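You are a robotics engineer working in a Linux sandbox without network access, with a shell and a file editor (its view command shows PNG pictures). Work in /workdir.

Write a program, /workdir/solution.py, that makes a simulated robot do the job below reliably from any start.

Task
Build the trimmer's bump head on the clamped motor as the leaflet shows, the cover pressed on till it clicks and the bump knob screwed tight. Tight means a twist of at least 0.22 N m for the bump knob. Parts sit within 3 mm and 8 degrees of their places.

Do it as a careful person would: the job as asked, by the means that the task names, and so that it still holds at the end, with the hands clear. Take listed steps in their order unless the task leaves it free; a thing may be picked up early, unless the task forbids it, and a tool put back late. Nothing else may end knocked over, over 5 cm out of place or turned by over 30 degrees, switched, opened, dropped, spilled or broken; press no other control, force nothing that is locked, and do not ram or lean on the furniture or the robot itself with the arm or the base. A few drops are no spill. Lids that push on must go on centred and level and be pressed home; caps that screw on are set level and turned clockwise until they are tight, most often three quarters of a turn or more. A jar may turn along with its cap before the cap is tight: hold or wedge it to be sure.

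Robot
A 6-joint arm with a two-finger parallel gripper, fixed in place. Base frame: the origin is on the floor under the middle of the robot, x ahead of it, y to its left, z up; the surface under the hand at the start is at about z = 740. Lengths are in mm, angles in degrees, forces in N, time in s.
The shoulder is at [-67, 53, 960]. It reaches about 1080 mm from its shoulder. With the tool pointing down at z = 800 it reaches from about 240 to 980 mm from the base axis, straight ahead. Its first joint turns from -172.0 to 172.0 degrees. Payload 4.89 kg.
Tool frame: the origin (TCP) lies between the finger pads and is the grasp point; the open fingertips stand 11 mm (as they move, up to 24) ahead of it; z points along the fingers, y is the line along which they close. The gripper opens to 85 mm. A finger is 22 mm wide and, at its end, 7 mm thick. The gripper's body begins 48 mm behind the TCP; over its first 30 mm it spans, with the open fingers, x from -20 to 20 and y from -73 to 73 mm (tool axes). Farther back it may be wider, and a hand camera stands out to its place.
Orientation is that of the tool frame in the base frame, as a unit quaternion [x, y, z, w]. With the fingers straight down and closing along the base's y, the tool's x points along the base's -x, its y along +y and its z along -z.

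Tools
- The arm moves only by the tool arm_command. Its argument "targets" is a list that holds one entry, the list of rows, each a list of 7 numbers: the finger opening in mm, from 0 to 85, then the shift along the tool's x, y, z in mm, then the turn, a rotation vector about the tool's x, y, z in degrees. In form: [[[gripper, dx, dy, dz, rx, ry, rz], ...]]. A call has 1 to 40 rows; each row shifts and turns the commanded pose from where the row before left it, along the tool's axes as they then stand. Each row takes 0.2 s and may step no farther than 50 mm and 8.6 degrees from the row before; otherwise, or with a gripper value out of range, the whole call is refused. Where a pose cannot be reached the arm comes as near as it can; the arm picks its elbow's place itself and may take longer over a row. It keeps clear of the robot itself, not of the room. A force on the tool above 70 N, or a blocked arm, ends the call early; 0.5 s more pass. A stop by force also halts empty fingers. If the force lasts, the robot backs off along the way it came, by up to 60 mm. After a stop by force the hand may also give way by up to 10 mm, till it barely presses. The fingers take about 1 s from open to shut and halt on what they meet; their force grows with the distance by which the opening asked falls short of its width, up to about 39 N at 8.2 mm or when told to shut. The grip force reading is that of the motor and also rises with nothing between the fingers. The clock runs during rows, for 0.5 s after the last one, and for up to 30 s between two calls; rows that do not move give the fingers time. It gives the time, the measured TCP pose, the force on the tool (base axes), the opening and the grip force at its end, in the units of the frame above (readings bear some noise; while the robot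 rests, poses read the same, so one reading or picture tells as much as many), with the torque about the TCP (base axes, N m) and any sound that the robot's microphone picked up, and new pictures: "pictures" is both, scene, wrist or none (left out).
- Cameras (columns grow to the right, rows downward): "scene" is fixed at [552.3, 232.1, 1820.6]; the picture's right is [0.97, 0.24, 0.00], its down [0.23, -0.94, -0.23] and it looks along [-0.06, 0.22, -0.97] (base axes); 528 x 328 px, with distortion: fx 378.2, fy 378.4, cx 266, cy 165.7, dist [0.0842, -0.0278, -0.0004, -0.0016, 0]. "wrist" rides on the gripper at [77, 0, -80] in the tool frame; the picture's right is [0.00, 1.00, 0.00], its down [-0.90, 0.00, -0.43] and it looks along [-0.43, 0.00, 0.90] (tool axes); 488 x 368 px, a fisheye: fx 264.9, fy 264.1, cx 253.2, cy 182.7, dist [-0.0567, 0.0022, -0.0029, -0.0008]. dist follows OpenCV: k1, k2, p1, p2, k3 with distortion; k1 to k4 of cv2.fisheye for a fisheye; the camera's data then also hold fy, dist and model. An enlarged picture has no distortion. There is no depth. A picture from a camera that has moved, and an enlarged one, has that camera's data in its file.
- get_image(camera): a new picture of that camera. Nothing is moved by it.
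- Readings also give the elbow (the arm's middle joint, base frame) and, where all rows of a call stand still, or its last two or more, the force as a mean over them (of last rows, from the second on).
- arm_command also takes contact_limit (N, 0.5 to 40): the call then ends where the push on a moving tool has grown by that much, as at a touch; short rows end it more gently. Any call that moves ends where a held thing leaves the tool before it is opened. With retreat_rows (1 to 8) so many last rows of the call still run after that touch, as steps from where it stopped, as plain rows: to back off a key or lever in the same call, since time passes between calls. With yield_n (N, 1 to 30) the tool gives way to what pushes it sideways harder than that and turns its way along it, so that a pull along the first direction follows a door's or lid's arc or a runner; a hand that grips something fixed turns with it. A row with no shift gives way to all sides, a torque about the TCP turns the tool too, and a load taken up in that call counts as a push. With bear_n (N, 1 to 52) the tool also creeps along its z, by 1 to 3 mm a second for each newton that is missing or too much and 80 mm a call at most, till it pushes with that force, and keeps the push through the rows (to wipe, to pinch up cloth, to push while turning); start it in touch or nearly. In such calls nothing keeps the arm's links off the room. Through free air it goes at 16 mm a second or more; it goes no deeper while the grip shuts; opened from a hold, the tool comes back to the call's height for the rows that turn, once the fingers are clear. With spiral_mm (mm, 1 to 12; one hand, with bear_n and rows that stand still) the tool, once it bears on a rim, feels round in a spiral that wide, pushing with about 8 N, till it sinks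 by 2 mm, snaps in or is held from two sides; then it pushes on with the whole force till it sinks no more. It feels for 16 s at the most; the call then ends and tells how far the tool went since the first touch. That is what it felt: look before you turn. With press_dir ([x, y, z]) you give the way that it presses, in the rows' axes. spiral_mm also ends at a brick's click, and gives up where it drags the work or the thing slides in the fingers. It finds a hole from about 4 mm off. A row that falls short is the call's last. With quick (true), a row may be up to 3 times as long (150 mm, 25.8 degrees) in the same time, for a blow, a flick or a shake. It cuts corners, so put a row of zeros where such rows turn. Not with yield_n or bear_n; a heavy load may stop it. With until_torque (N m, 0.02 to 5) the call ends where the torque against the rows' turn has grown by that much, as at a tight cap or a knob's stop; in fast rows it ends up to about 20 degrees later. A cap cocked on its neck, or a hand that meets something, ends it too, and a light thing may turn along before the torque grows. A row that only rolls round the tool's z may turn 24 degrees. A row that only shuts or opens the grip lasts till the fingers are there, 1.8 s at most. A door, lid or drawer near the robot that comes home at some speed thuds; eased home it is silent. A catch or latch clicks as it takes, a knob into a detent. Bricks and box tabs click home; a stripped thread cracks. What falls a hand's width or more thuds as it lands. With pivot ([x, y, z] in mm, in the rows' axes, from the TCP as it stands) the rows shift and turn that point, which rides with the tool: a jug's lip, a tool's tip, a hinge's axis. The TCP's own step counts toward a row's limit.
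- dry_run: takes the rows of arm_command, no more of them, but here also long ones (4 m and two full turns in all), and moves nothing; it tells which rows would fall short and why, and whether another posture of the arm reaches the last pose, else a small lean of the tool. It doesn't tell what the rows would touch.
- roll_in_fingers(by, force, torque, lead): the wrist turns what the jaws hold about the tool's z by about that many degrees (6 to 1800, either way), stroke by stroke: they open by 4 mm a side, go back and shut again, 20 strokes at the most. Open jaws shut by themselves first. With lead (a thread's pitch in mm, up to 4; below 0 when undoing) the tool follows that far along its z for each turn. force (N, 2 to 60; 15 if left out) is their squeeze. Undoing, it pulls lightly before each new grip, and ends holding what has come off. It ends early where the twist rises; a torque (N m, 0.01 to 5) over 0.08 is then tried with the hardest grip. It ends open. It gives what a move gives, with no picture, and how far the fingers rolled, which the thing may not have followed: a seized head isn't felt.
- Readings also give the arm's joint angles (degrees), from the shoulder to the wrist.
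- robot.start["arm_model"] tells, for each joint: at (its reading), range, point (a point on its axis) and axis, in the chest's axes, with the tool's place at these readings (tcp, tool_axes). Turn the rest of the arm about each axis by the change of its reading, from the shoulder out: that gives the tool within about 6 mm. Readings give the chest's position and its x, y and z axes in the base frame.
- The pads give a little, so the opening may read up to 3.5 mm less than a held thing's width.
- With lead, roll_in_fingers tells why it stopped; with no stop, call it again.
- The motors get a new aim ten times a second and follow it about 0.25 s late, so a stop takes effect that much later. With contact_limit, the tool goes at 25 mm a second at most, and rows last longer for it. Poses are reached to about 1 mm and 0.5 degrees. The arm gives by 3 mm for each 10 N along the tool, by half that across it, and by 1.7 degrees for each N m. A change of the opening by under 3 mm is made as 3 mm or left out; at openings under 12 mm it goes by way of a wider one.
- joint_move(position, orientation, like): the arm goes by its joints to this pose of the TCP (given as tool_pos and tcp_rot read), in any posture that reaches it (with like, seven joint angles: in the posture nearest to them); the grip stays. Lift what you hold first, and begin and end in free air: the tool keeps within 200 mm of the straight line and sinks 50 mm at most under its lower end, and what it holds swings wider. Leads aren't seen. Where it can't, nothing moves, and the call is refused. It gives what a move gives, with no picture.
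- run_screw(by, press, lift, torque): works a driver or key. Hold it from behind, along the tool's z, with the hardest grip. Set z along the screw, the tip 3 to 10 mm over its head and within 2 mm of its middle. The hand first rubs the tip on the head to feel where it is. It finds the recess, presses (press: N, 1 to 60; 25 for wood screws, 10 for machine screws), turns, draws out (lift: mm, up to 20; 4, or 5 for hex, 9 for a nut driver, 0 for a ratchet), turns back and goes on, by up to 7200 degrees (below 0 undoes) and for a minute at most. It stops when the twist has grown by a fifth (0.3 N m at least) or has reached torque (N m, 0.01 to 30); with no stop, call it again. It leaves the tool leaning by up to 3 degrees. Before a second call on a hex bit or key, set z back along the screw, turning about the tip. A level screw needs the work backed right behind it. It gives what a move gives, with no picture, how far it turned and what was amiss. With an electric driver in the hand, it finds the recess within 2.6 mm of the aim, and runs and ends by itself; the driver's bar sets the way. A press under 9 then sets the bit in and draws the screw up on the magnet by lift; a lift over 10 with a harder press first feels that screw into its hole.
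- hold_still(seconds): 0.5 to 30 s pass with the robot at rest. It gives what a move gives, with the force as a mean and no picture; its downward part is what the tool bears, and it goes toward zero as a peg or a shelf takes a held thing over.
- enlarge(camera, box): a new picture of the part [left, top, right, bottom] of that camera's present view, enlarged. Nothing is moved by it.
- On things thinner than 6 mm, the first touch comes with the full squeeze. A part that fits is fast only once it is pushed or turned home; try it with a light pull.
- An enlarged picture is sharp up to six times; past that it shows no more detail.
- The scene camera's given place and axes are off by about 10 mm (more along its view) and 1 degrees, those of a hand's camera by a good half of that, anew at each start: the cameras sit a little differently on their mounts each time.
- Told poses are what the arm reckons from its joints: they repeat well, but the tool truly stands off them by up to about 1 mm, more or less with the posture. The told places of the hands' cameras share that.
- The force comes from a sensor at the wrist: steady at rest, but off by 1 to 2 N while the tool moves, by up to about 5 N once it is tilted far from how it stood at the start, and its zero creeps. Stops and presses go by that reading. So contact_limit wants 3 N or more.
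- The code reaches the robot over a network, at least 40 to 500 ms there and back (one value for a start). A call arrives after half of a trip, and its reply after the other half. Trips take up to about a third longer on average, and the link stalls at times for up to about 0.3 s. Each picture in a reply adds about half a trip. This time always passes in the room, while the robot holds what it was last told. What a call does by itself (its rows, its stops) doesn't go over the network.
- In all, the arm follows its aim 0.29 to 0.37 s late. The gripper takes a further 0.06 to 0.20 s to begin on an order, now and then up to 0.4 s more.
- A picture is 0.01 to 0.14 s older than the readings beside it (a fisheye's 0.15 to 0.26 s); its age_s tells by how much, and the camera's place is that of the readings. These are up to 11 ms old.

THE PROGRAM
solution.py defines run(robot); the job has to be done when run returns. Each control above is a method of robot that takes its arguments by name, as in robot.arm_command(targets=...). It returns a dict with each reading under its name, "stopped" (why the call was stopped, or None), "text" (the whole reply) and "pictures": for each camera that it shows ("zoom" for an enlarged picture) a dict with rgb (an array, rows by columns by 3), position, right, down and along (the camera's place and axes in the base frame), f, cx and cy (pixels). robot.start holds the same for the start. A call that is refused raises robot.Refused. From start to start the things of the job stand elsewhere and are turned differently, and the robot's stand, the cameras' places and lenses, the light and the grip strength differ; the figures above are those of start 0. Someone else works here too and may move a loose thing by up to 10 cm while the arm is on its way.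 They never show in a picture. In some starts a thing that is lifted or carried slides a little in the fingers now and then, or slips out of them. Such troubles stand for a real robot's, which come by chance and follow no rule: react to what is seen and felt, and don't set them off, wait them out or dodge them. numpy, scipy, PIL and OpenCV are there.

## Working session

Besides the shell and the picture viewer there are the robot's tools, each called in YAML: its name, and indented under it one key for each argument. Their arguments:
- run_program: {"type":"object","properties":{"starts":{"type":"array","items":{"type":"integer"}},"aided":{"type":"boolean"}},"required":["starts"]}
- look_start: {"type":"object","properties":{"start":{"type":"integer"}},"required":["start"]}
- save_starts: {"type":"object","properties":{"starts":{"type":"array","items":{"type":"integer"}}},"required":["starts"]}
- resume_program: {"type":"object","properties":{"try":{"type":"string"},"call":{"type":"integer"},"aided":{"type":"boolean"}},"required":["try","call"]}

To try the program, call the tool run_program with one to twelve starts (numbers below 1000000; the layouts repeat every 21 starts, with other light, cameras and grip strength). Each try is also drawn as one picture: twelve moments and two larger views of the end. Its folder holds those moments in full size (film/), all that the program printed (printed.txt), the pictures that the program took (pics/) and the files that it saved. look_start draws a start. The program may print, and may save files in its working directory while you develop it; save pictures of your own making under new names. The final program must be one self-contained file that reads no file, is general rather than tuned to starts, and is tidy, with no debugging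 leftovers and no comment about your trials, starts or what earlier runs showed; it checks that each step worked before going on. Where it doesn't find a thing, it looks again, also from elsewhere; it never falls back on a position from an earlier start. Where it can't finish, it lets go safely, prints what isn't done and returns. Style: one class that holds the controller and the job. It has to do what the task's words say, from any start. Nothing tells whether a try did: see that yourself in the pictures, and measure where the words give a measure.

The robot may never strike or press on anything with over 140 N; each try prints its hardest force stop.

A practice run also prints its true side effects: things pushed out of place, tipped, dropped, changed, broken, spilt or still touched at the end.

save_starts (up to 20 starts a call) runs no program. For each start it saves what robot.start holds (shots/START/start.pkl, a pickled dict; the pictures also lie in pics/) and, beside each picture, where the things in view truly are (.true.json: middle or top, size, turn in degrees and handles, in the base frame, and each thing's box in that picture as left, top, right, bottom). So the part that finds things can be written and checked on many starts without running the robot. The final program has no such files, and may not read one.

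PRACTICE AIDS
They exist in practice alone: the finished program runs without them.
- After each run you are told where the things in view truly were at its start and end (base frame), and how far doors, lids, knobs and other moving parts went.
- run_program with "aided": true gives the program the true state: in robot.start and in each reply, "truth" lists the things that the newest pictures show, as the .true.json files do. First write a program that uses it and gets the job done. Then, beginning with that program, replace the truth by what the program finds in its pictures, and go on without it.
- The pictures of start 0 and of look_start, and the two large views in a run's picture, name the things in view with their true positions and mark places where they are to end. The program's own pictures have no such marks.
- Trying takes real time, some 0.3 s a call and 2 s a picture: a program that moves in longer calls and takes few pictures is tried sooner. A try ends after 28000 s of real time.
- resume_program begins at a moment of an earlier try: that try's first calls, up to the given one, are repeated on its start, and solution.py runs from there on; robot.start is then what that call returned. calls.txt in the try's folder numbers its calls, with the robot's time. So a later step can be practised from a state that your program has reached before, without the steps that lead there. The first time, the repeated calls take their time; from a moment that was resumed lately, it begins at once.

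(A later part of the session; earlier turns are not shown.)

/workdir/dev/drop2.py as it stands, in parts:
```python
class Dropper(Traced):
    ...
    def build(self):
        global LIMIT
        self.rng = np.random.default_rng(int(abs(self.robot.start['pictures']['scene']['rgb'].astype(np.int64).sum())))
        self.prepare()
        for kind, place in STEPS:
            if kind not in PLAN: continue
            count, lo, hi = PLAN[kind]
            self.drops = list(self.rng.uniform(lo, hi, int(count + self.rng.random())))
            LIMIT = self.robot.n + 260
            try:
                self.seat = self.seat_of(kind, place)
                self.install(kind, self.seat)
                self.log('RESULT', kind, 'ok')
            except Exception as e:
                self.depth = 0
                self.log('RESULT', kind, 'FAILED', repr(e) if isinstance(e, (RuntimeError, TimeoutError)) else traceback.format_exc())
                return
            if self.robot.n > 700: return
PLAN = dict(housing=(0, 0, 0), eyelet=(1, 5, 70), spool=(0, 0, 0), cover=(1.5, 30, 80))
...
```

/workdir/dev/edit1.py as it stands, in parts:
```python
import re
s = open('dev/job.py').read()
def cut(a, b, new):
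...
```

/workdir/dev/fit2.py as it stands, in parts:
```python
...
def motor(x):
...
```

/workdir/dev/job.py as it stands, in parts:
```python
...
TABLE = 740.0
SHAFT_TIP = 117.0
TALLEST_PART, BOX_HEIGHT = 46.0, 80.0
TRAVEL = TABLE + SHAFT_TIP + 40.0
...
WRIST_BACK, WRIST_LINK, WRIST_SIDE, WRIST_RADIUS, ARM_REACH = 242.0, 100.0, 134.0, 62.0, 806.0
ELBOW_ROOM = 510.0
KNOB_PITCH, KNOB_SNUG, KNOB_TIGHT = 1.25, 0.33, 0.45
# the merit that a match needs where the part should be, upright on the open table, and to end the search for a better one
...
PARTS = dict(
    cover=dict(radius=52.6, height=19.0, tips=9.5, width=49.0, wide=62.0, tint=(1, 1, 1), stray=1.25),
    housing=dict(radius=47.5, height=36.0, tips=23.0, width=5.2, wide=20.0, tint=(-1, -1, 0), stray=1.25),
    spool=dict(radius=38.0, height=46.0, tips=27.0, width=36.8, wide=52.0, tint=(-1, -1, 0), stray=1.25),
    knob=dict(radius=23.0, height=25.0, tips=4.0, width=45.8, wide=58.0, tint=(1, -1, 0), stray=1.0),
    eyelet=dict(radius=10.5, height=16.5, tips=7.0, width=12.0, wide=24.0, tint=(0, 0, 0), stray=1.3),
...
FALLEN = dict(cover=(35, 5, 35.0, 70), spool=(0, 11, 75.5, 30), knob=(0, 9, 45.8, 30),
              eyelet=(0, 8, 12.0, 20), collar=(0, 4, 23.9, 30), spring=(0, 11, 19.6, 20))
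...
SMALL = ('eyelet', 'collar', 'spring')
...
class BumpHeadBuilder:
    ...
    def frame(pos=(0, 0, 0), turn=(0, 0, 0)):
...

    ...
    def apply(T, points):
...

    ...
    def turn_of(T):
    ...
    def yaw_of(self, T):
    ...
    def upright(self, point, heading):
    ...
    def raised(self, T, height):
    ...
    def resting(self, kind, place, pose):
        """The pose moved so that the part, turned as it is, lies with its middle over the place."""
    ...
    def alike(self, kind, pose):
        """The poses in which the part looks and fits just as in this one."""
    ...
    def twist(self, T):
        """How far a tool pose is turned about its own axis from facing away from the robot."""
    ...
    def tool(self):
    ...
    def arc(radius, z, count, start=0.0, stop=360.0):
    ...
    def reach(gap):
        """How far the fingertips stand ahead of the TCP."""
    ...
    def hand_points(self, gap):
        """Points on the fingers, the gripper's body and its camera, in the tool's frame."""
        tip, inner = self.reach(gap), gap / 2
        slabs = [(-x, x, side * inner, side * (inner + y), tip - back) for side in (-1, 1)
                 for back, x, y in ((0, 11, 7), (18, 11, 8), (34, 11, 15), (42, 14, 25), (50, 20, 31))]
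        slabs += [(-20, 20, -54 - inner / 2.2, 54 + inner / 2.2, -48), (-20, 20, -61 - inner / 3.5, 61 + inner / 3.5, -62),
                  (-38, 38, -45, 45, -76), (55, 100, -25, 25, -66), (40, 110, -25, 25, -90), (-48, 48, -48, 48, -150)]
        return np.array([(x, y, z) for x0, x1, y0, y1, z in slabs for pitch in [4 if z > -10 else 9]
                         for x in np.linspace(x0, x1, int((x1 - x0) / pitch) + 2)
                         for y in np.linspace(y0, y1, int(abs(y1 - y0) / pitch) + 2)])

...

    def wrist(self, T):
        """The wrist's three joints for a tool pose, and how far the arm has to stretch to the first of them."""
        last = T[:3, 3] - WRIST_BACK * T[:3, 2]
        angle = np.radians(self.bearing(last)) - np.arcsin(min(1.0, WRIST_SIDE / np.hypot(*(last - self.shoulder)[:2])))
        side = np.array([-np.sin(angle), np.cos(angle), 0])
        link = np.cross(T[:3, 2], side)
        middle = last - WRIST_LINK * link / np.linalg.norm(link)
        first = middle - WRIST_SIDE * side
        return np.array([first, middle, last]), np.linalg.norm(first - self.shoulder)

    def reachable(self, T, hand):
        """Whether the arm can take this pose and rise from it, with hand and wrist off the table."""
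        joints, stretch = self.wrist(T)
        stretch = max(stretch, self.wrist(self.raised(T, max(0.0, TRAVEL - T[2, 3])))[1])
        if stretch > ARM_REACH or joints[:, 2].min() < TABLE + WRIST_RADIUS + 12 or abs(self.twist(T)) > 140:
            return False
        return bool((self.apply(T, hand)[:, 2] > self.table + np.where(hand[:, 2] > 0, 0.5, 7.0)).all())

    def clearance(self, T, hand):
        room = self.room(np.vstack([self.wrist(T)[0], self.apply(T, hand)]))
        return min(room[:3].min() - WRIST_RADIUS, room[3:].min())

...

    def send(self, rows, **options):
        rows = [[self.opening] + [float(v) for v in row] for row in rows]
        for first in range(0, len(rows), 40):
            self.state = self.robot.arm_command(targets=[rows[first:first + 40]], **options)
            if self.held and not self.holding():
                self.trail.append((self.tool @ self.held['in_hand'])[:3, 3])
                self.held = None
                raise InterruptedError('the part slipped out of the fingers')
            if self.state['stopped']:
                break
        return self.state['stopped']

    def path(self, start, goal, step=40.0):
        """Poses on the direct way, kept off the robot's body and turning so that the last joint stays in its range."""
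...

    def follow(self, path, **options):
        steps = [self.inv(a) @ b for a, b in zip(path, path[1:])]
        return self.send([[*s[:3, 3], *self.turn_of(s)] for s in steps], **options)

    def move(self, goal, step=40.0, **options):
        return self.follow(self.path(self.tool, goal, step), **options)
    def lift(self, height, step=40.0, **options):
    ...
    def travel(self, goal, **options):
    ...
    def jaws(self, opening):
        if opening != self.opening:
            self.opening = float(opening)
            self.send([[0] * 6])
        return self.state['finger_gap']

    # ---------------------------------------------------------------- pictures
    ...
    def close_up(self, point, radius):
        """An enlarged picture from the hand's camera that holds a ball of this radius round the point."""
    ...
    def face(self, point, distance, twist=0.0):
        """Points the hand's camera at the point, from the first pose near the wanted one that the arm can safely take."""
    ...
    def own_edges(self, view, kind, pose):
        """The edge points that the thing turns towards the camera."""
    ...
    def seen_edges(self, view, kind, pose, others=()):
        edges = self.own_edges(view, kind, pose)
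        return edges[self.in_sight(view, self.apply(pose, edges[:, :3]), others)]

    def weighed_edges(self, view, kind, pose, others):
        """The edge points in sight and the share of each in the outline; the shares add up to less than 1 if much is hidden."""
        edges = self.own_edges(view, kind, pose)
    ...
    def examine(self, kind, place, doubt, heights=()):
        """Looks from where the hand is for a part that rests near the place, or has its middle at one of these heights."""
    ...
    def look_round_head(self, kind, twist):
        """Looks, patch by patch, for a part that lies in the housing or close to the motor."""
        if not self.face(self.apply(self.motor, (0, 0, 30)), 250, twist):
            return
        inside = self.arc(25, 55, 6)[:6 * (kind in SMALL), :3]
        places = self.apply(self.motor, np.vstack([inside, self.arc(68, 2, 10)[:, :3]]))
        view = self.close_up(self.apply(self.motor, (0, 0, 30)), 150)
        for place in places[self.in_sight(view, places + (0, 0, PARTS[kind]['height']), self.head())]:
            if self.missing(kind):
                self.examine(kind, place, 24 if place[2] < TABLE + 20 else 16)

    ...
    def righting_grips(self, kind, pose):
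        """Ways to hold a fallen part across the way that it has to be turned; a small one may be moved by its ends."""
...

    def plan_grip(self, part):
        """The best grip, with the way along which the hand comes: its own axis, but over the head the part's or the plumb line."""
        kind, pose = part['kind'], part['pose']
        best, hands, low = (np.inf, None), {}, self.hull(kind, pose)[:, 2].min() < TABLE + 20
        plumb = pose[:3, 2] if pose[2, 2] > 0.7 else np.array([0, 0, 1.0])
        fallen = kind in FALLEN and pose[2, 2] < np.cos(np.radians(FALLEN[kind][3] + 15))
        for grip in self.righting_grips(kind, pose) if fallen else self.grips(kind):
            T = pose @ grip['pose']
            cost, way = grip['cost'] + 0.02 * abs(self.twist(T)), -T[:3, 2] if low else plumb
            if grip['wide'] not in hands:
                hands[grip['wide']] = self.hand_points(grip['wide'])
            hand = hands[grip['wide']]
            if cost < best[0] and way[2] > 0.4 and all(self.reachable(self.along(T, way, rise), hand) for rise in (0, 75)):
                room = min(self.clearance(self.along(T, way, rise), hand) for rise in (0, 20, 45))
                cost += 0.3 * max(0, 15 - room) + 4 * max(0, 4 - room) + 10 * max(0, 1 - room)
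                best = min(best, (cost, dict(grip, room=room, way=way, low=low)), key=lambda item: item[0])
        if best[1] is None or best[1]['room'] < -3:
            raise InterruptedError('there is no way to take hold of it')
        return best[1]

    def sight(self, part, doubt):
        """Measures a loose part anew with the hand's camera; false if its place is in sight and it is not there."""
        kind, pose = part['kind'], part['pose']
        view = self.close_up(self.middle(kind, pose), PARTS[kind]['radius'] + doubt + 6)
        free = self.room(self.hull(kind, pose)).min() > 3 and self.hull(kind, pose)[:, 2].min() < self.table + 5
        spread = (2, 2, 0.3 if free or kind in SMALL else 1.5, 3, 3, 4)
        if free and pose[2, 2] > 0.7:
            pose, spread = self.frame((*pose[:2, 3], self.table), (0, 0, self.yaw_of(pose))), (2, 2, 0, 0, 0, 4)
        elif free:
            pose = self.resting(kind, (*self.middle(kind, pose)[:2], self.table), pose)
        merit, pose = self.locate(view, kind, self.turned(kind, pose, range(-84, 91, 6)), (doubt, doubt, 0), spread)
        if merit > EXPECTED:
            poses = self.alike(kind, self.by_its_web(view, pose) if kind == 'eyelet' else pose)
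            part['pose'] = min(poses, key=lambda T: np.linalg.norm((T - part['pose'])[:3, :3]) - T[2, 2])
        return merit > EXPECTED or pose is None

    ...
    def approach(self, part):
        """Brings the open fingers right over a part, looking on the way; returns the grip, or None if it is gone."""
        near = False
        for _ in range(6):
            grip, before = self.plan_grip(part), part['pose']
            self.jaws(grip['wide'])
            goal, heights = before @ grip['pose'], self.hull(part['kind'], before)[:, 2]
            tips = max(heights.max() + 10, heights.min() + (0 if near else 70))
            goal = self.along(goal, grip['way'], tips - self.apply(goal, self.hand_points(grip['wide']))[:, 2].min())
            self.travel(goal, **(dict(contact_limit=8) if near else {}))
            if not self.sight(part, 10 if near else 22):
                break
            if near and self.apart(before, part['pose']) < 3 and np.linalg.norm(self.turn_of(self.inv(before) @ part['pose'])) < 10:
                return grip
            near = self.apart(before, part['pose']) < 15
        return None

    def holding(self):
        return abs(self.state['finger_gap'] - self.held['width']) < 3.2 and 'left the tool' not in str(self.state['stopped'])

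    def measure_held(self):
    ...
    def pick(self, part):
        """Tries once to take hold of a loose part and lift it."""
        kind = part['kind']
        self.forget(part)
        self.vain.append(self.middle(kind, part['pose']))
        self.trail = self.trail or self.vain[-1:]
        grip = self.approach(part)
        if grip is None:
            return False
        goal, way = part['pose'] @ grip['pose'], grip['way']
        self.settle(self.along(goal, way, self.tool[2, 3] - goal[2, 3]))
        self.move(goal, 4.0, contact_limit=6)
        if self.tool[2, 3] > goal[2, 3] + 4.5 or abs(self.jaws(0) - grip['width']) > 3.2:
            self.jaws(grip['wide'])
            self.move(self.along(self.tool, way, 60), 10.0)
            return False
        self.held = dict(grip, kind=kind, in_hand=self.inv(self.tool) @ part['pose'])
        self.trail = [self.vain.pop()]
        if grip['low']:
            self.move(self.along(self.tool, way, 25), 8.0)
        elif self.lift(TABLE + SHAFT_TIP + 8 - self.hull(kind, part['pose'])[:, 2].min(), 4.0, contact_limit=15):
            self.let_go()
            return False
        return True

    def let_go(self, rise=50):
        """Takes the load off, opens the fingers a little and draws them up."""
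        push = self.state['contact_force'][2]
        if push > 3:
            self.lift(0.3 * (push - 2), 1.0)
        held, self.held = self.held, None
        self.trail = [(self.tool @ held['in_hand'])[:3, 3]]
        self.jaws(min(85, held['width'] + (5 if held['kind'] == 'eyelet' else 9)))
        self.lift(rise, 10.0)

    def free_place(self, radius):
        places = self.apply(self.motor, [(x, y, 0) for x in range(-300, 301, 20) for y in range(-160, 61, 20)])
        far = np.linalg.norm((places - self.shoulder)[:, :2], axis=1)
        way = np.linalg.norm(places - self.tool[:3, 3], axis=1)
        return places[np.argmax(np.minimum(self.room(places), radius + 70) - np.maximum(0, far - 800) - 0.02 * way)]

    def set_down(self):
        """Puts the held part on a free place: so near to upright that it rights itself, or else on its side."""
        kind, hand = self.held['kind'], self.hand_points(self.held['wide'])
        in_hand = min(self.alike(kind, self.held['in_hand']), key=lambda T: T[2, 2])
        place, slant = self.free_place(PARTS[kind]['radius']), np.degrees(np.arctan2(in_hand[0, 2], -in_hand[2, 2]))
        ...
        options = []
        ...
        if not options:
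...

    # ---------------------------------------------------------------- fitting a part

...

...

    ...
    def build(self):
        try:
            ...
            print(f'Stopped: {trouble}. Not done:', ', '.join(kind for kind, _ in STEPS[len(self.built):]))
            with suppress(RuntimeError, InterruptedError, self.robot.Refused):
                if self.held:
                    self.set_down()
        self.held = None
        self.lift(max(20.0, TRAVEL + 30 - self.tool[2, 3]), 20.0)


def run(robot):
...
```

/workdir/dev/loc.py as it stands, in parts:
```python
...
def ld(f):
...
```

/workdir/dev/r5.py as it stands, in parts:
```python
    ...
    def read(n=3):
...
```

```bash
cd /workdir && cp dev/job.py dev/job_v7a.py && python3 - <<'EOF'
p='dev/job.py'; s=open(p).read()
def rep(a,b,n=1):
    global s
    assert s.count(a)==n,(s.count(a),a)
    s=s.replace(a,b)
rep("ELBOW_ROOM = 510.0\n","ELBOW_ROOM, WRIST_ROOM = 510.0, 290.0\n")
rep("((0, 11, 7), (18, 11, 8), (34, 11, 15), (42, 14, 25), (50, 20, 31))","((0, 11, 7), (18, 11, 8), (26, 11, 11), (34, 11, 15), (42, 14, 25), (50, 20, 31))")
rep('''        """The wrist's three joints for a tool pose, and how far the arm has to stretch to the first of them."""
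''','''        """The wrist's three joints for a tool pose."""
''')
rep('''        first = middle - WRIST_SIDE * side
        return np.array([first, middle, last]), np.linalg.norm(first - self.shoulder)
''','''        return np.array([middle - WRIST_SIDE * side, middle, last])
''')
rep('''        """Whether the arm can take this pose and rise from it, with hand and wrist off the table."""
        joints, stretch = self.wrist(T)
        stretch = max(stretch, self.wrist(self.raised(T, max(0.0, TRAVEL - T[2, 3])))[1])
        if stretch > ARM_REACH or joints[:, 2].min() < TABLE + WRIST_RADIUS + 12 or abs(self.twist(T)) > 140:
            return False
''','''        """Whether the arm can take this pose and rise from it, with hand and wrist clear of the table and of the arm itself."""
        joints = self.wrist(T)
        out, sideways = joints[0] - self.shoulder, T[:3, 2] @ (joints[1] - joints[0]) / WRIST_SIDE
        stretch = max(np.linalg.norm(out + (0, 0, rise)) for rise in (0, max(0.0, TRAVEL - T[2, 3])))
        if stretch > ARM_REACH or np.hypot(*out[:2]) < WRIST_ROOM or abs(sideways) > 0.75 or abs(self.twist(T)) > 140:
            return False
        if joints[:, 2].min() < TABLE + WRIST_RADIUS + 12:
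            return False
''')
rep("np.vstack([self.wrist(T)[0], self.apply(T, hand)])","np.vstack([self.wrist(T), self.apply(T, hand)])")
rep('''    def send(self, rows, **options):
        rows = [[self.opening] + [float(v) for v in row] for row in rows]
        for first in range(0, len(rows), 40):
            self.state = self.robot.arm_command(targets=[rows[first:first + 40]], **options)
''','''    def send(self, rows, rehearse=False, **options):
        rows = [[self.opening] + [float(v) for v in row] for row in rows]
        for first in range(0, len(rows), 40):
            targets = [rows[first:first + 40]]
            if rehearse and 'fall short' in self.robot.dry_run(targets=targets)['text']:
                raise InterruptedError('the arm cannot go that way')
            self.state = self.robot.arm_command(targets=targets, **options)
''')
rep('''    def follow(self, path, **options):
        steps = [self.inv(a) @ b for a, b in zip(path, path[1:])]
        return self.send([[*s[:3, 3], *self.turn_of(s)] for s in steps], **options)
''','''    def follow(self, path, **options):
        """Runs through the poses, after a dry run if the tool leans far in one of them."""
        steps = [self.inv(a) @ b for a, b in zip(path, path[1:])]
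        return self.send([[*s[:3, 3], *self.turn_of(s)] for s in steps], max(T[2, 2] for T in path) > -0.8, **options)
''')
rep('''        edges = self.own_edges(view, kind, pose)
        points = self.apply(pose, edges[:, :3])
        pixels, seen''','''        edges = self.own_edges(view, kind, pose)
        if len(edges) < 2:
            return edges, np.zeros(len(edges))
        points = self.apply(pose, edges[:, :3])
        pixels, seen''')
rep('''    def wrist(self, T):
''','''    def ground(self, point):
        """The height of the flat surface under the point: the housing's floor, the motor's plate or the table."""
        x, y, z = self.apply(self.inv(self.motor), point)
        if self.built and 12.5 < np.hypot(x, y) < 42 and z > HOUSING_FLOOR:
            return self.table + HOUSING_FLOOR
        return self.table + 4.1 * (abs(x) < 69.7 and abs(y) < 49.6)

    def wrist(self, T):
''')
rep("SHAFT_TIP = 117.0\n","HOUSING_FLOOR, SHAFT_TIP = 55.0, 117.0\n")
rep("self.arc(25, 55, 6)","self.arc(25, HOUSING_FLOOR, 6)")
rep('''        free = self.room(self.hull(kind, pose)).min() > 3 and self.hull(kind, pose)[:, 2].min() < self.table + 5
        spread = (2, 2, 0.3 if free or kind in SMALL else 1.5, 3, 3, 4)
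        if free and pose[2, 2] > 0.7:
            pose, spread = self.frame((*pose[:2, 3], self.table), (0, 0, self.yaw_of(pose))), (2, 2, 0, 0, 0, 4)
        elif free:
            pose = self.resting(kind, (*self.middle(kind, pose)[:2], self.table), pose)
''','''        grounded = abs(hull[:, 2].min() - self.ground(middle)) < 5
        free = grounded and self.room(hull).min() > 3
        spread = (2, 2, 0.3 if free or kind in SMALL else 1.5, 3, 3, 4)
        if free and pose[2, 2] > 0.7:
            pose, spread = self.frame((*pose[:2, 3], self.ground(middle)), (0, 0, self.yaw_of(pose))), (2, 2, 0, 0, 0, 4)
        elif free or grounded and kind in SMALL:
            pose = self.resting(kind, (*middle[:2], self.ground(middle)), pose)
''')
rep('''        view = self.close_up(self.middle(kind, pose), PARTS[kind]['radius'] + doubt + 6)
''','''        middle, hull = self.middle(kind, pose), self.hull(kind, pose)
        view = self.close_up(middle, PARTS[kind]['radius'] + doubt + 6)
''')
rep("self.sight(part, 10 if near else 22)","self.sight(part, 22 if grip['low'] and not near else 10)")
rep('''        if grip is None:
            return False
''','''        if grip is None:
            self.examine(kind, (*self.vain[-1][:2], self.ground(self.vain[-1])), 22)
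            return False
''')
rep('''    def plan_grip(self, part):
''','''    def narrow_grips(self, kind, pose):
        """Ways to fish a small part out of the housing: by its top, also askew or with the edge of the pads."""
        hull, middle = self.hull(kind, pose), self.middle(kind, pose)
        top = (*middle[:2], max(hull[:, 2].min() + 2, hull[:, 2].max() - 6.5, middle[2] - 2 if abs(pose[2, 2]) > 0.7 else 0))
        square = pose[:3, 1] if abs(pose[2, 1]) < 0.7 else pose[:3, 2]
        holds = [self.upright(top, np.degrees(np.arctan2(square[1], square[0])) + turn) for turn in range(0, 360, 15)]
        spans = np.array([np.ptp(hull @ hold[:3, 1]) for hold in holds])
        for (i, hold), shift, margin in product(enumerate(holds), (0, -4, 4, -7, 7, -10, 10), (6, 3.5)):
            width, outside = np.roll(spans, 3 - i)[:7].min(), hold[:3, 0] @ (middle - self.motor[:3, 3]) > 0
            if i % 6 != 3:
                yield dict(pose=self.inv(pose) @ hold @ self.frame((shift, 0, -self.reach(width))), width=width,
                           wide=round(spans[i] + margin), cost=spans[i] - width + 0.5 * abs(shift) - margin + 4 * outside, proper=False)

    def plan_grip(self, part):
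''')
rep('''        for grip in self.righting_grips(kind, pose) if fallen else self.grips(kind):
''','''        if kind in SMALL and self.hull(kind, pose)[:, 2].max() < TABLE + 85 and self.ground(self.middle(kind, pose)) > TABLE + 20:
            grips, plumb = self.narrow_grips(kind, pose), np.array([0, 0, 1.0])
        else:
            grips = self.righting_grips(kind, pose) if fallen else self.grips(kind)
        for grip in grips:
''')
rep('''    def free_place(self, radius):
        places = self.apply(self.motor, [(x, y, 0) for x in range(-300, 301, 20) for y in range(-160, 61, 20)])
        far = np.linalg.norm((places - self.shoulder)[:, :2], axis=1)
        way = np.linalg.norm(places - self.tool[:3, 3], axis=1)
        return places[np.argmax(np.minimum(self.room(places), radius + 70) - np.maximum(0, far - 800) - 0.02 * way)]
''','''    def free_places(self, radius):
        """The roomiest place on the table near the hand, and the same for ever shorter reaches of the arm."""
        places = self.apply(self.motor, [(x, y, 0) for x in range(-300, 301, 20) for y in range(-160, 61, 20)])
        far, room = np.linalg.norm((places - self.shoulder)[:, :2], axis=1), self.room(places)
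        worth = np.minimum(room, radius + 70) - 0.02 * np.linalg.norm(places - self.tool[:3, 3], axis=1)
        best = [np.argmax(worth - np.maximum(0, far - reach)) for reach in (800, 660, 560)]
        return [places[i] for i in dict.fromkeys(best) if i == best[0] or room[i] > radius + 30]
''')
a=s.index("    def set_down(self):"); b=s.index("    # ---------------------------------------------------------------- fitting a part")
s=s[:a]+'''    def set_down(self, steepest=74):
        """Puts the held part on a free place, so near to upright that it rights itself or else on its side, and looks at it."""
        kind, hand = self.held['kind'], self.hand_points(self.held['wide'])
        in_hand = min(self.alike(kind, self.held['in_hand']), key=lambda T: T[2, 2])
        slant = np.degrees(np.arctan2(in_hand[0, 2], -in_hand[2, 2]))
        steady, away = FALLEN[kind][3] if kind in FALLEN else 30, self.frame((0, 0, -90 if kind == 'cover' else -20))
        tilts = [*range(0, steady + 1, 5), 90, abs(slant)] if abs(in_hand[1, 2]) < 0.7 else [abs(slant)]
        options = []
        for (rank, place), tilt, heading in product(enumerate(self.free_places(PARTS[kind]['radius'])), tilts, range(0, 360, 15)):
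            lean = slant - np.sign(slant) * tilt
            T = self.upright((0, 0, 0), heading) @ self.frame(turn=(0, lean, 0))
            T = self.resting(kind, place, T @ in_hand) @ self.inv(in_hand)
            if abs(lean) < steepest and self.reachable(T, hand) and self.reachable(T @ away, hand):
                room = min(self.clearance(T, hand), self.clearance(T @ away, hand))
                cost = tilt + 60 * (tilt > steady) + 2 * max(0, abs(lean) - 45) + 0.05 * abs(self.twist(T)) + 8 * max(0, 15 - room)
                options.append((cost + 10 * rank, T, place))
        if not options:
            raise RuntimeError(f'there is no place for the {kind}')
        _, goal, place = min(options, key=lambda option: option[0])
        self.travel(self.raised(goal, 25))
        self.lift(-34, 1.5, contact_limit=5)
        self.let_go(rise=0.1)
        self.move(self.tool @ away, 8.0)
        self.lift(30, 10.0)
        if self.face(place, 180 + PARTS[kind]['radius']):
            self.examine(kind, place, 12 + PARTS[kind]['radius'])

'''+s[b:]
rep('''            with suppress(RuntimeError, InterruptedError, self.robot.Refused):
                if self.held:
                    self.set_down()
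        self.held = None
        self.lift(max(20.0, TRAVEL + 30 - self.tool[2, 3]), 20.0)
''','''            with suppress(RuntimeError, InterruptedError, self.robot.Refused):
                if self.held:
                    self.set_down(steepest=5)
        self.held = None
        with suppress(InterruptedError, self.robot.Refused):
            self.lift(max(20.0, TRAVEL + 30 - self.tool[2, 3]), 20.0)
''')
open(p,'w').write(s)
EOF
export OMP_NUM_THREADS=1 OPENBLAS_NUM_THREADS=1; python3 dev/t35.py
```

```text
start95 cover 180 0.6s room 18 wide 48 lean -40 twist 1 -> lean 70 twist -74 tilt 70 [ -20. -160.]
start95 cover 157 0.3s room 26 wide 48 lean 27 twist -76 -> lean -40 twist 3 tilt 90 [-200.  -60.]
start95 eyelet 90 0.4s room 65 wide 25 lean -40 twist -77 -> lean 35 twist 61 tilt 165 [-180.  -60.]
start95 eyelet 90 0.4s room 65 wide 30 lean -40 twist -77 -> lean 35 twist 61 tilt 165 [-180.  -60.]
start95 spring 90 0.5s room 64 wide 33 lean -40 twist -77 -> lean 45 twist 76 tilt 175 [-180.  -60.]
start95 collar 90 0.4s room 65 wide 37 lean -40 twist -77 -> lean 25 twist -42 tilt 155 [-180.  -60.]
start95 knob 180 0.4s room 26 wide 59 lean -40 twist -2 -> lean 50 twist 76 tilt 90 [-180.  -60.]
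start95 spool 180 0.4s room 40 wide 85 lean -40 twist -2 -> lean 50 twist 76 tilt 90 [-180.  -60.]
start95 spool 90 0.5s room 20 wide 85 lean -20 twist 103 -> lean 45 twist -72 tilt 25 [-180.  -60.]
start97 cover 180 0.6s room 23 wide 48 lean -40 twist 0 -> lean 70 twist -42 tilt 70 [ -20. -160.]
start97 cover 157 0.4s room 16 wide 48 lean 37 twist -76 -> lean -50 twist 30 tilt 70 [-200. -160.]
start97 eyelet 90 0.4s room 77 wide 25 lean -40 twist -79 -> lean 35 twist 0 tilt 165 [-160. -160.]
start97 eyelet 90 0.4s room 76 wide 30 lean -40 twist -79 -> lean 35 twist 0 tilt 165 [-160. -160.]
start97 spring 90 0.6s room 76 wide 33 lean -40 twist -79 -> lean 45 twist 0 tilt 175 [-160. -160.]
start97 collar 90 0.5s room 75 wide 37 lean -40 twist -79 -> lean 25 twist 0 tilt 155 [-160. -160.]
start97 knob 180 0.4s room 32 wide 59 lean -40 twist -3 -> lean 50 twist 0 tilt 90 [-160. -160.]
start97 spool 180 0.4s room 39 wide 85 lean -40 twist -3 -> lean 50 twist 0 tilt 90 [-160. -160.]
start97 spool 90 0.7s room 21 wide 85 lean 40 twist -78 -> lean -40 twist 31 tilt 10 [-160. -160.]
start94 cover 180 0.9s room 24 wide 48 lean -40 twist -15 -> lean 70 twist -72 tilt 70 [ 200. -160.]
start94 cover 157 0.6s room 19 wide 48 lean -27 twist 93 -> lean 60 twist -58 tilt 70 [200. -60.]
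start94 eyelet 90 0.5s room 20 wide 25 lean -40 twist -88 -> lean 35 twist 69 tilt 165 [   0. -140.]
start94 eyelet 90 0.5s room 20 wide 30 lean -40 twist -88 -> lean 35 twist 69 tilt 165 [   0. -140.]
start94 spring 90 0.6s room 20 wide 33 lean -40 twist -88 -> lean 45 twist 69 tilt 175 [  -0. -140.]
start94 collar 90 0.5s room 20 wide 37 lean -40 twist -88 -> lean 25 twist 70 tilt 155 [   0. -140.]
start94 knob 180 0.8s room 16 wide 59 lean -40 twist 64 -> lean 50 twist 54 tilt 90 [  -0. -160.]
start94 spool 180 0.5s room 23 wide 85 lean -40 twist 33 -> lean 50 twist 54 tilt 90 [   0. -160.]
start94 spool 90 0.9s room 25 wide 85 lean -30 twist 92 -> lean 45 twist 54 tilt 15 [  -0. -160.]
start96 cover 180 0.9s room 43 wide 48 lean -40 twist -4 -> lean 70 twist 46 tilt 70 [-200. -100.]
start96 cover 157 0.6s room 14 wide 48 lean -17 twist 83 -> lean 70 twist 40 tilt 70 [-200.  -60.]
start96 eyelet 90 0.8s room 59 wide 25 lean -40 twist -98 -> lean 35 twist -57 tilt 165 [ -40. -140.]
start96 eyelet 90 0.8s room 59 wide 30 lean -40 twist -98 -> lean 35 twist -57 tilt 165 [ -40. -140.]
start96 spring 90 1.1s room 60 wide 33 lean -40 twist -98 -> lean 45 twist -57 tilt 175 [ -40. -140.]
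start96 collar 90 0.8s room 60 wide 37 lean -40 twist -98 -> lean 25 twist 16 tilt 155 [ -40. -140.]
start96 knob 180 0.5s room 63 wide 59 lean -40 twist -7 -> lean 50 twist -41 tilt 90 [ -40. -160.]
start96 spool 180 0.4s room 60 wide 85 lean -40 twist -7 -> lean 50 twist -41 tilt 90 [ -40. -160.]
start96 spool 90 0.7s room 16 wide 85 lean -20 twist 82 -> lean 45 twist -41 tilt 25 [ -40. -160.]
```

```bash
cd /workdir && python3 - <<'EOF'
p='dev/job.py'; s=open(p).read()
a="""        top = (*middle[:2], max(hull[:, 2].min() + 2, hull[:, 2].max() - 6.5, middle[2] - 2 if abs(pose[2, 2]) > 0.7 else 0))
"""
b="""        top = (*middle[:2], hull[:, 2].max() - 6 if kind == 'eyelet' or abs(pose[2, 2]) > 0.7 else middle[2] - 2)
"""
assert a in s
open(p,'w').write(s.replace(a,b))
EOF
export OMP_NUM_THREADS=1 OPENBLAS_NUM_THREADS=1; cat > dev/t37.py <<'EOF'
from t16 import *
b,v=ld('runs/032_start126/view_046.pkl'); b.shoulder=v['shoulder']; b.loose=[]
rng=np.random.default_rng(0)
for kind,tilt,spin in (('eyelet',90,0),('eyelet',0,0),('eyelet',90,90),('collar',0,0),('spring',90,0),('spring',0,0)):
    out=[]; t0=time.time()
    while len(out)<14:
        r=np.sqrt(rng.uniform(18**2,38**2)); a=rng.uniform(0,6.28)
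        P=b.resting(kind,b.apply(b.motor,(r*np.cos(a),r*np.sin(a),55)),b.frame(turn=(0,0,rng.uniform(0,360)))@b.frame(turn=(0,tilt,0))@b.frame(turn=(0,0,spin)))
        d=np.hypot(*(b.hull(kind,P)-b.motor[:3,3])[:,:2].T)
        if d.max()>44 or d.min()<12.5: continue
        try:
            g=b.plan_grip(dict(kind=kind,pose=P)); T=P@g['pose']
            out.append('%.1f/%d>%d/s%.0f'%(g['room'],g['wide'],g['width'],np.hypot(*(T[:2,3]-b.middle(kind,P)[:2]))))
        except InterruptedError: out.append('none')
    print(kind,tilt,spin,'%.1fs'%((time.time()-t0)/14),*out)
EOF
python3 dev/t37.py
```

```text
eyelet 90 0 0.4s 1.6/26>17/s10 2.5/24>17/s10 2.7/26>16/s4 2.5/23>16/s7 2.5/22>16/s10 3.3/29>16/s10 1.9/29>17/s7 1.6/26>16/s10 2.7/26>16/s4 3.7/29>17/s7 2.5/23>17/s7 2.5/23>17/s10 2.8/27>17/s4 2.9/29>16/s7
eyelet 0 0 0.3s 5.7/23>17/s7 2.7/27>15/s10 5.8/27>15/s10 5.3/26>17/s0 2.8/23>17/s10 2.2/27>15/s10 6.1/23>17/s0 3.1/23>17/s10 6.0/25>12/s7 3.0/27>15/s10 6.0/27>15/s7 4.1/26>17/s7 4.8/27>15/s10 4.6/18>12/s4
eyelet 90 90 0.3s 4.2/22>11/s10 4.7/25>12/s7 4.4/25>16/s4 4.3/25>12/s10 5.5/25>16/s7 6.0/22>12/s10 2.4/18>12/s4 3.6/25>12/s10 6.1/26>15/s4 3.4/18>12/s7 6.6/25>16/s4 3.5/22>12/s10 3.0/26>15/s10 4.3/25>16/s10
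collar 0 0 0.4s 2.9/30>23/s10 2.9/30>23/s10 2.9/30>23/s7 2.2/30>23/s7 2.8/30>23/s7 2.7/30>23/s10 2.9/30>23/s10 1.4/30>23/s10 2.8/30>23/s7 1.1/30>23/s10 2.2/30>23/s10 2.1/30>23/s7 1.7/30>23/s4 2.2/27>23/s10
spring 90 0 0.3s 4.1/25>19/s7 3.2/27>21/s10 4.1/25>19/s10 3.3/34>21/s10 3.1/34>21/s10 3.6/30>19/s10 3.3/27>21/s10 3.3/25>19/s10 3.6/31>19/s10 4.2/27>21/s7 3.2/25>19/s10 4.3/27>21/s4 3.5/33>19/s10 3.6/30>19/s10
spring 0 0 0.3s 4.2/25>19/s4 2.8/25>19/s10 4.9/25>19/s10 2.7/25>19/s10 5.5/25>19/s7 4.2/25>19/s10 3.5/25>19/s10 2.8/25>19/s10 3.8/25>19/s7 5.9/25>19/s4 2.6/25>19/s10 1.2/25>19/s10 5.4/25>19/s4 4.0/25>19/s7
```

```bash
cd /workdir && python3 - <<'EOF'
p='dev/job.py'; s=open(p).read()
def rep(a,b,n=1):
    global s
    assert s.count(a)==n,(s.count(a),a)
    s=s.replace(a,b)
a=s.index("        spans = np.array([np.ptp(hull @ hold[:3, 1])"); b=s.index("    def plan_grip(")
s=s[:a]+'''        spans = [np.ptp(hull @ hold[:3, 1]) for hold in holds]
        for (hold, span), shift, margin in product(zip(holds, spans), (0, -4, 4, -7, 7, -10, 10), (6, 3.5)):
            hidden = hold[:3, 0] @ (middle - self.motor[:3, 3]) > 0
            yield dict(pose=self.inv(pose) @ hold @ self.frame((shift, 0, -self.reach(span))), width=min(spans), proper=False,
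                       askew=span - min(spans), wide=round(span + margin), cost=0.5 * span + 0.1 * shift ** 2 - margin + 4 * hidden)

'''+s[b:]
rep('''    def holding(self):
        return abs(self.state['finger_gap'] - self.held['width']) < 3.2 and 'left the tool' not in str(self.state['stopped'])
''','''    def holding(self, grip):
        excess = self.state['finger_gap'] - grip['width']
        return -3.2 < excess < 3.2 + grip.get('askew', 0) and 'left the tool' not in str(self.state['stopped'])
''')
rep("if self.held and not self.holding():","if self.held and not self.holding(self.held):")
rep('''        if self.tool[2, 3] > goal[2, 3] + 4.5 or abs(self.jaws(0) - grip['width']) > 3.2:
''','''        down = self.tool[2, 3] < goal[2, 3] + 4.5
        if down:
            self.jaws(0)
        if not (down and self.holding(grip)):
''')
rep("held['width'] + (5 if held['kind'] == 'eyelet' else 9)","held['width'] + held.get('askew', 0) + (5 if held['kind'] == 'eyelet' else 9)")
rep('''            self.send([[0] * 6])
        return self.state['finger_gap']
''','''            self.send([[0] * 6])
''')
open(p,'w').write(s)
EOF
grep -n "jaws(" dev/job.py | grep -v "^\d*: *self.jaws" | head -20; export OMP_NUM_THREADS=1 OPENBLAS_NUM_THREADS=1; python3 dev/t37.py
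```

```text
373:    def jaws(self, opening):
445:                    self.jaws(85)
708:        self.jaws(85)
987:            self.jaws(grip['wide'])
1031:            self.jaws(0)
1033:            self.jaws(grip['wide'])
1052:        self.jaws(min(85, held['width'] + held.get('askew', 0) + (5 if held['kind'] == 'eyelet' else 9)))
1157:            self.jaws(60)
1172:        self.jaws(0)
1178:        self.jaws(60)
eyelet 90 0 0.4s 1.3/30>16/s10 1.5/24>16/s7 2.6/26>16/s4 2.0/23>16/s4 1.5/22>16/s7 3.0/26>16/s7 3.5/27>16/s7 1.6/26>16/s10 2.6/26>16/s4 3.7/29>16/s7 2.5/23>16/s7 1.5/23>16/s7 2.7/27>16/s4 2.9/29>16/s7
eyelet 0 0 0.4s 5.7/23>12/s7 3.5/24>12/s7 3.7/27>12/s7 5.3/26>12/s0 2.8/23>11/s10 4.1/27>12/s10 6.1/23>12/s0 3.1/23>12/s10 3.5/25>11/s4 4.0/24>12/s10 3.6/27>12/s4 4.1/26>12/s7 4.8/27>12/s10 4.6/18>12/s4
eyelet 90 90 0.4s 4.2/22>11/s10 4.7/25>12/s7 4.4/25>12/s4 4.3/25>12/s10 5.5/25>12/s7 3.4/22>12/s7 2.4/18>12/s4 4.7/26>12/s10 5.1/26>12/s4 3.4/18>12/s7 6.5/25>12/s4 3.5/22>12/s10 3.0/26>11/s10 4.3/25>11/s10
collar 0 0 0.5s 2.9/30>23/s10 2.1/30>23/s7 2.9/30>23/s7 2.2/30>23/s7 2.8/30>23/s7 2.7/30>23/s10 2.0/30>23/s7 1.4/30>23/s10 2.8/30>23/s7 1.0/27>23/s7 2.2/30>23/s10 2.1/30>23/s7 1.7/30>23/s4 2.2/27>23/s10
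spring 90 0 0.4s 4.1/25>19/s7 3.2/27>19/s10 3.1/25>19/s7 3.4/34>19/s10 3.1/34>19/s10 3.5/30>19/s10 3.3/27>19/s10 2.8/25>19/s7 2.8/34>19/s7 3.3/27>19/s4 2.9/23>19/s7 4.3/27>19/s4 3.5/33>19/s10 3.5/33>19/s7
spring 0 0 0.4s 4.2/25>19/s4 4.1/25>19/s10 4.9/25>19/s10 3.4/25>19/s7 5.5/25>19/s7 5.3/25>19/s7 3.5/25>19/s10 2.8/25>19/s10 4.1/25>19/s7 5.9/25>19/s4 2.6/25>19/s10 2.1/25>19/s10 5.4/25>19/s4 4.0/25>19/s7grep: warning: stray \ before d
```

```bash
cd /workdir && sed -i 's/^PLAN = .*/PLAN = dict(housing=(0, 0, 0), eyelet=(0.75, 5, 55), spring=(1, 12, 45), collar=(1, 12, 45), spool=(0, 0, 0), cover=(1, 30, 60))/' dev/drop2.py && sed -i "s/if self.robot.n > 700: return/if self.robot.n > 750: return/" dev/drop2.py && cat dev/job.py dev/dbg3.py dev/drop2.py > solution.py && python3 -c "import ast;ast.parse(open('solution.py').read())"
```

```text
(no output)
```

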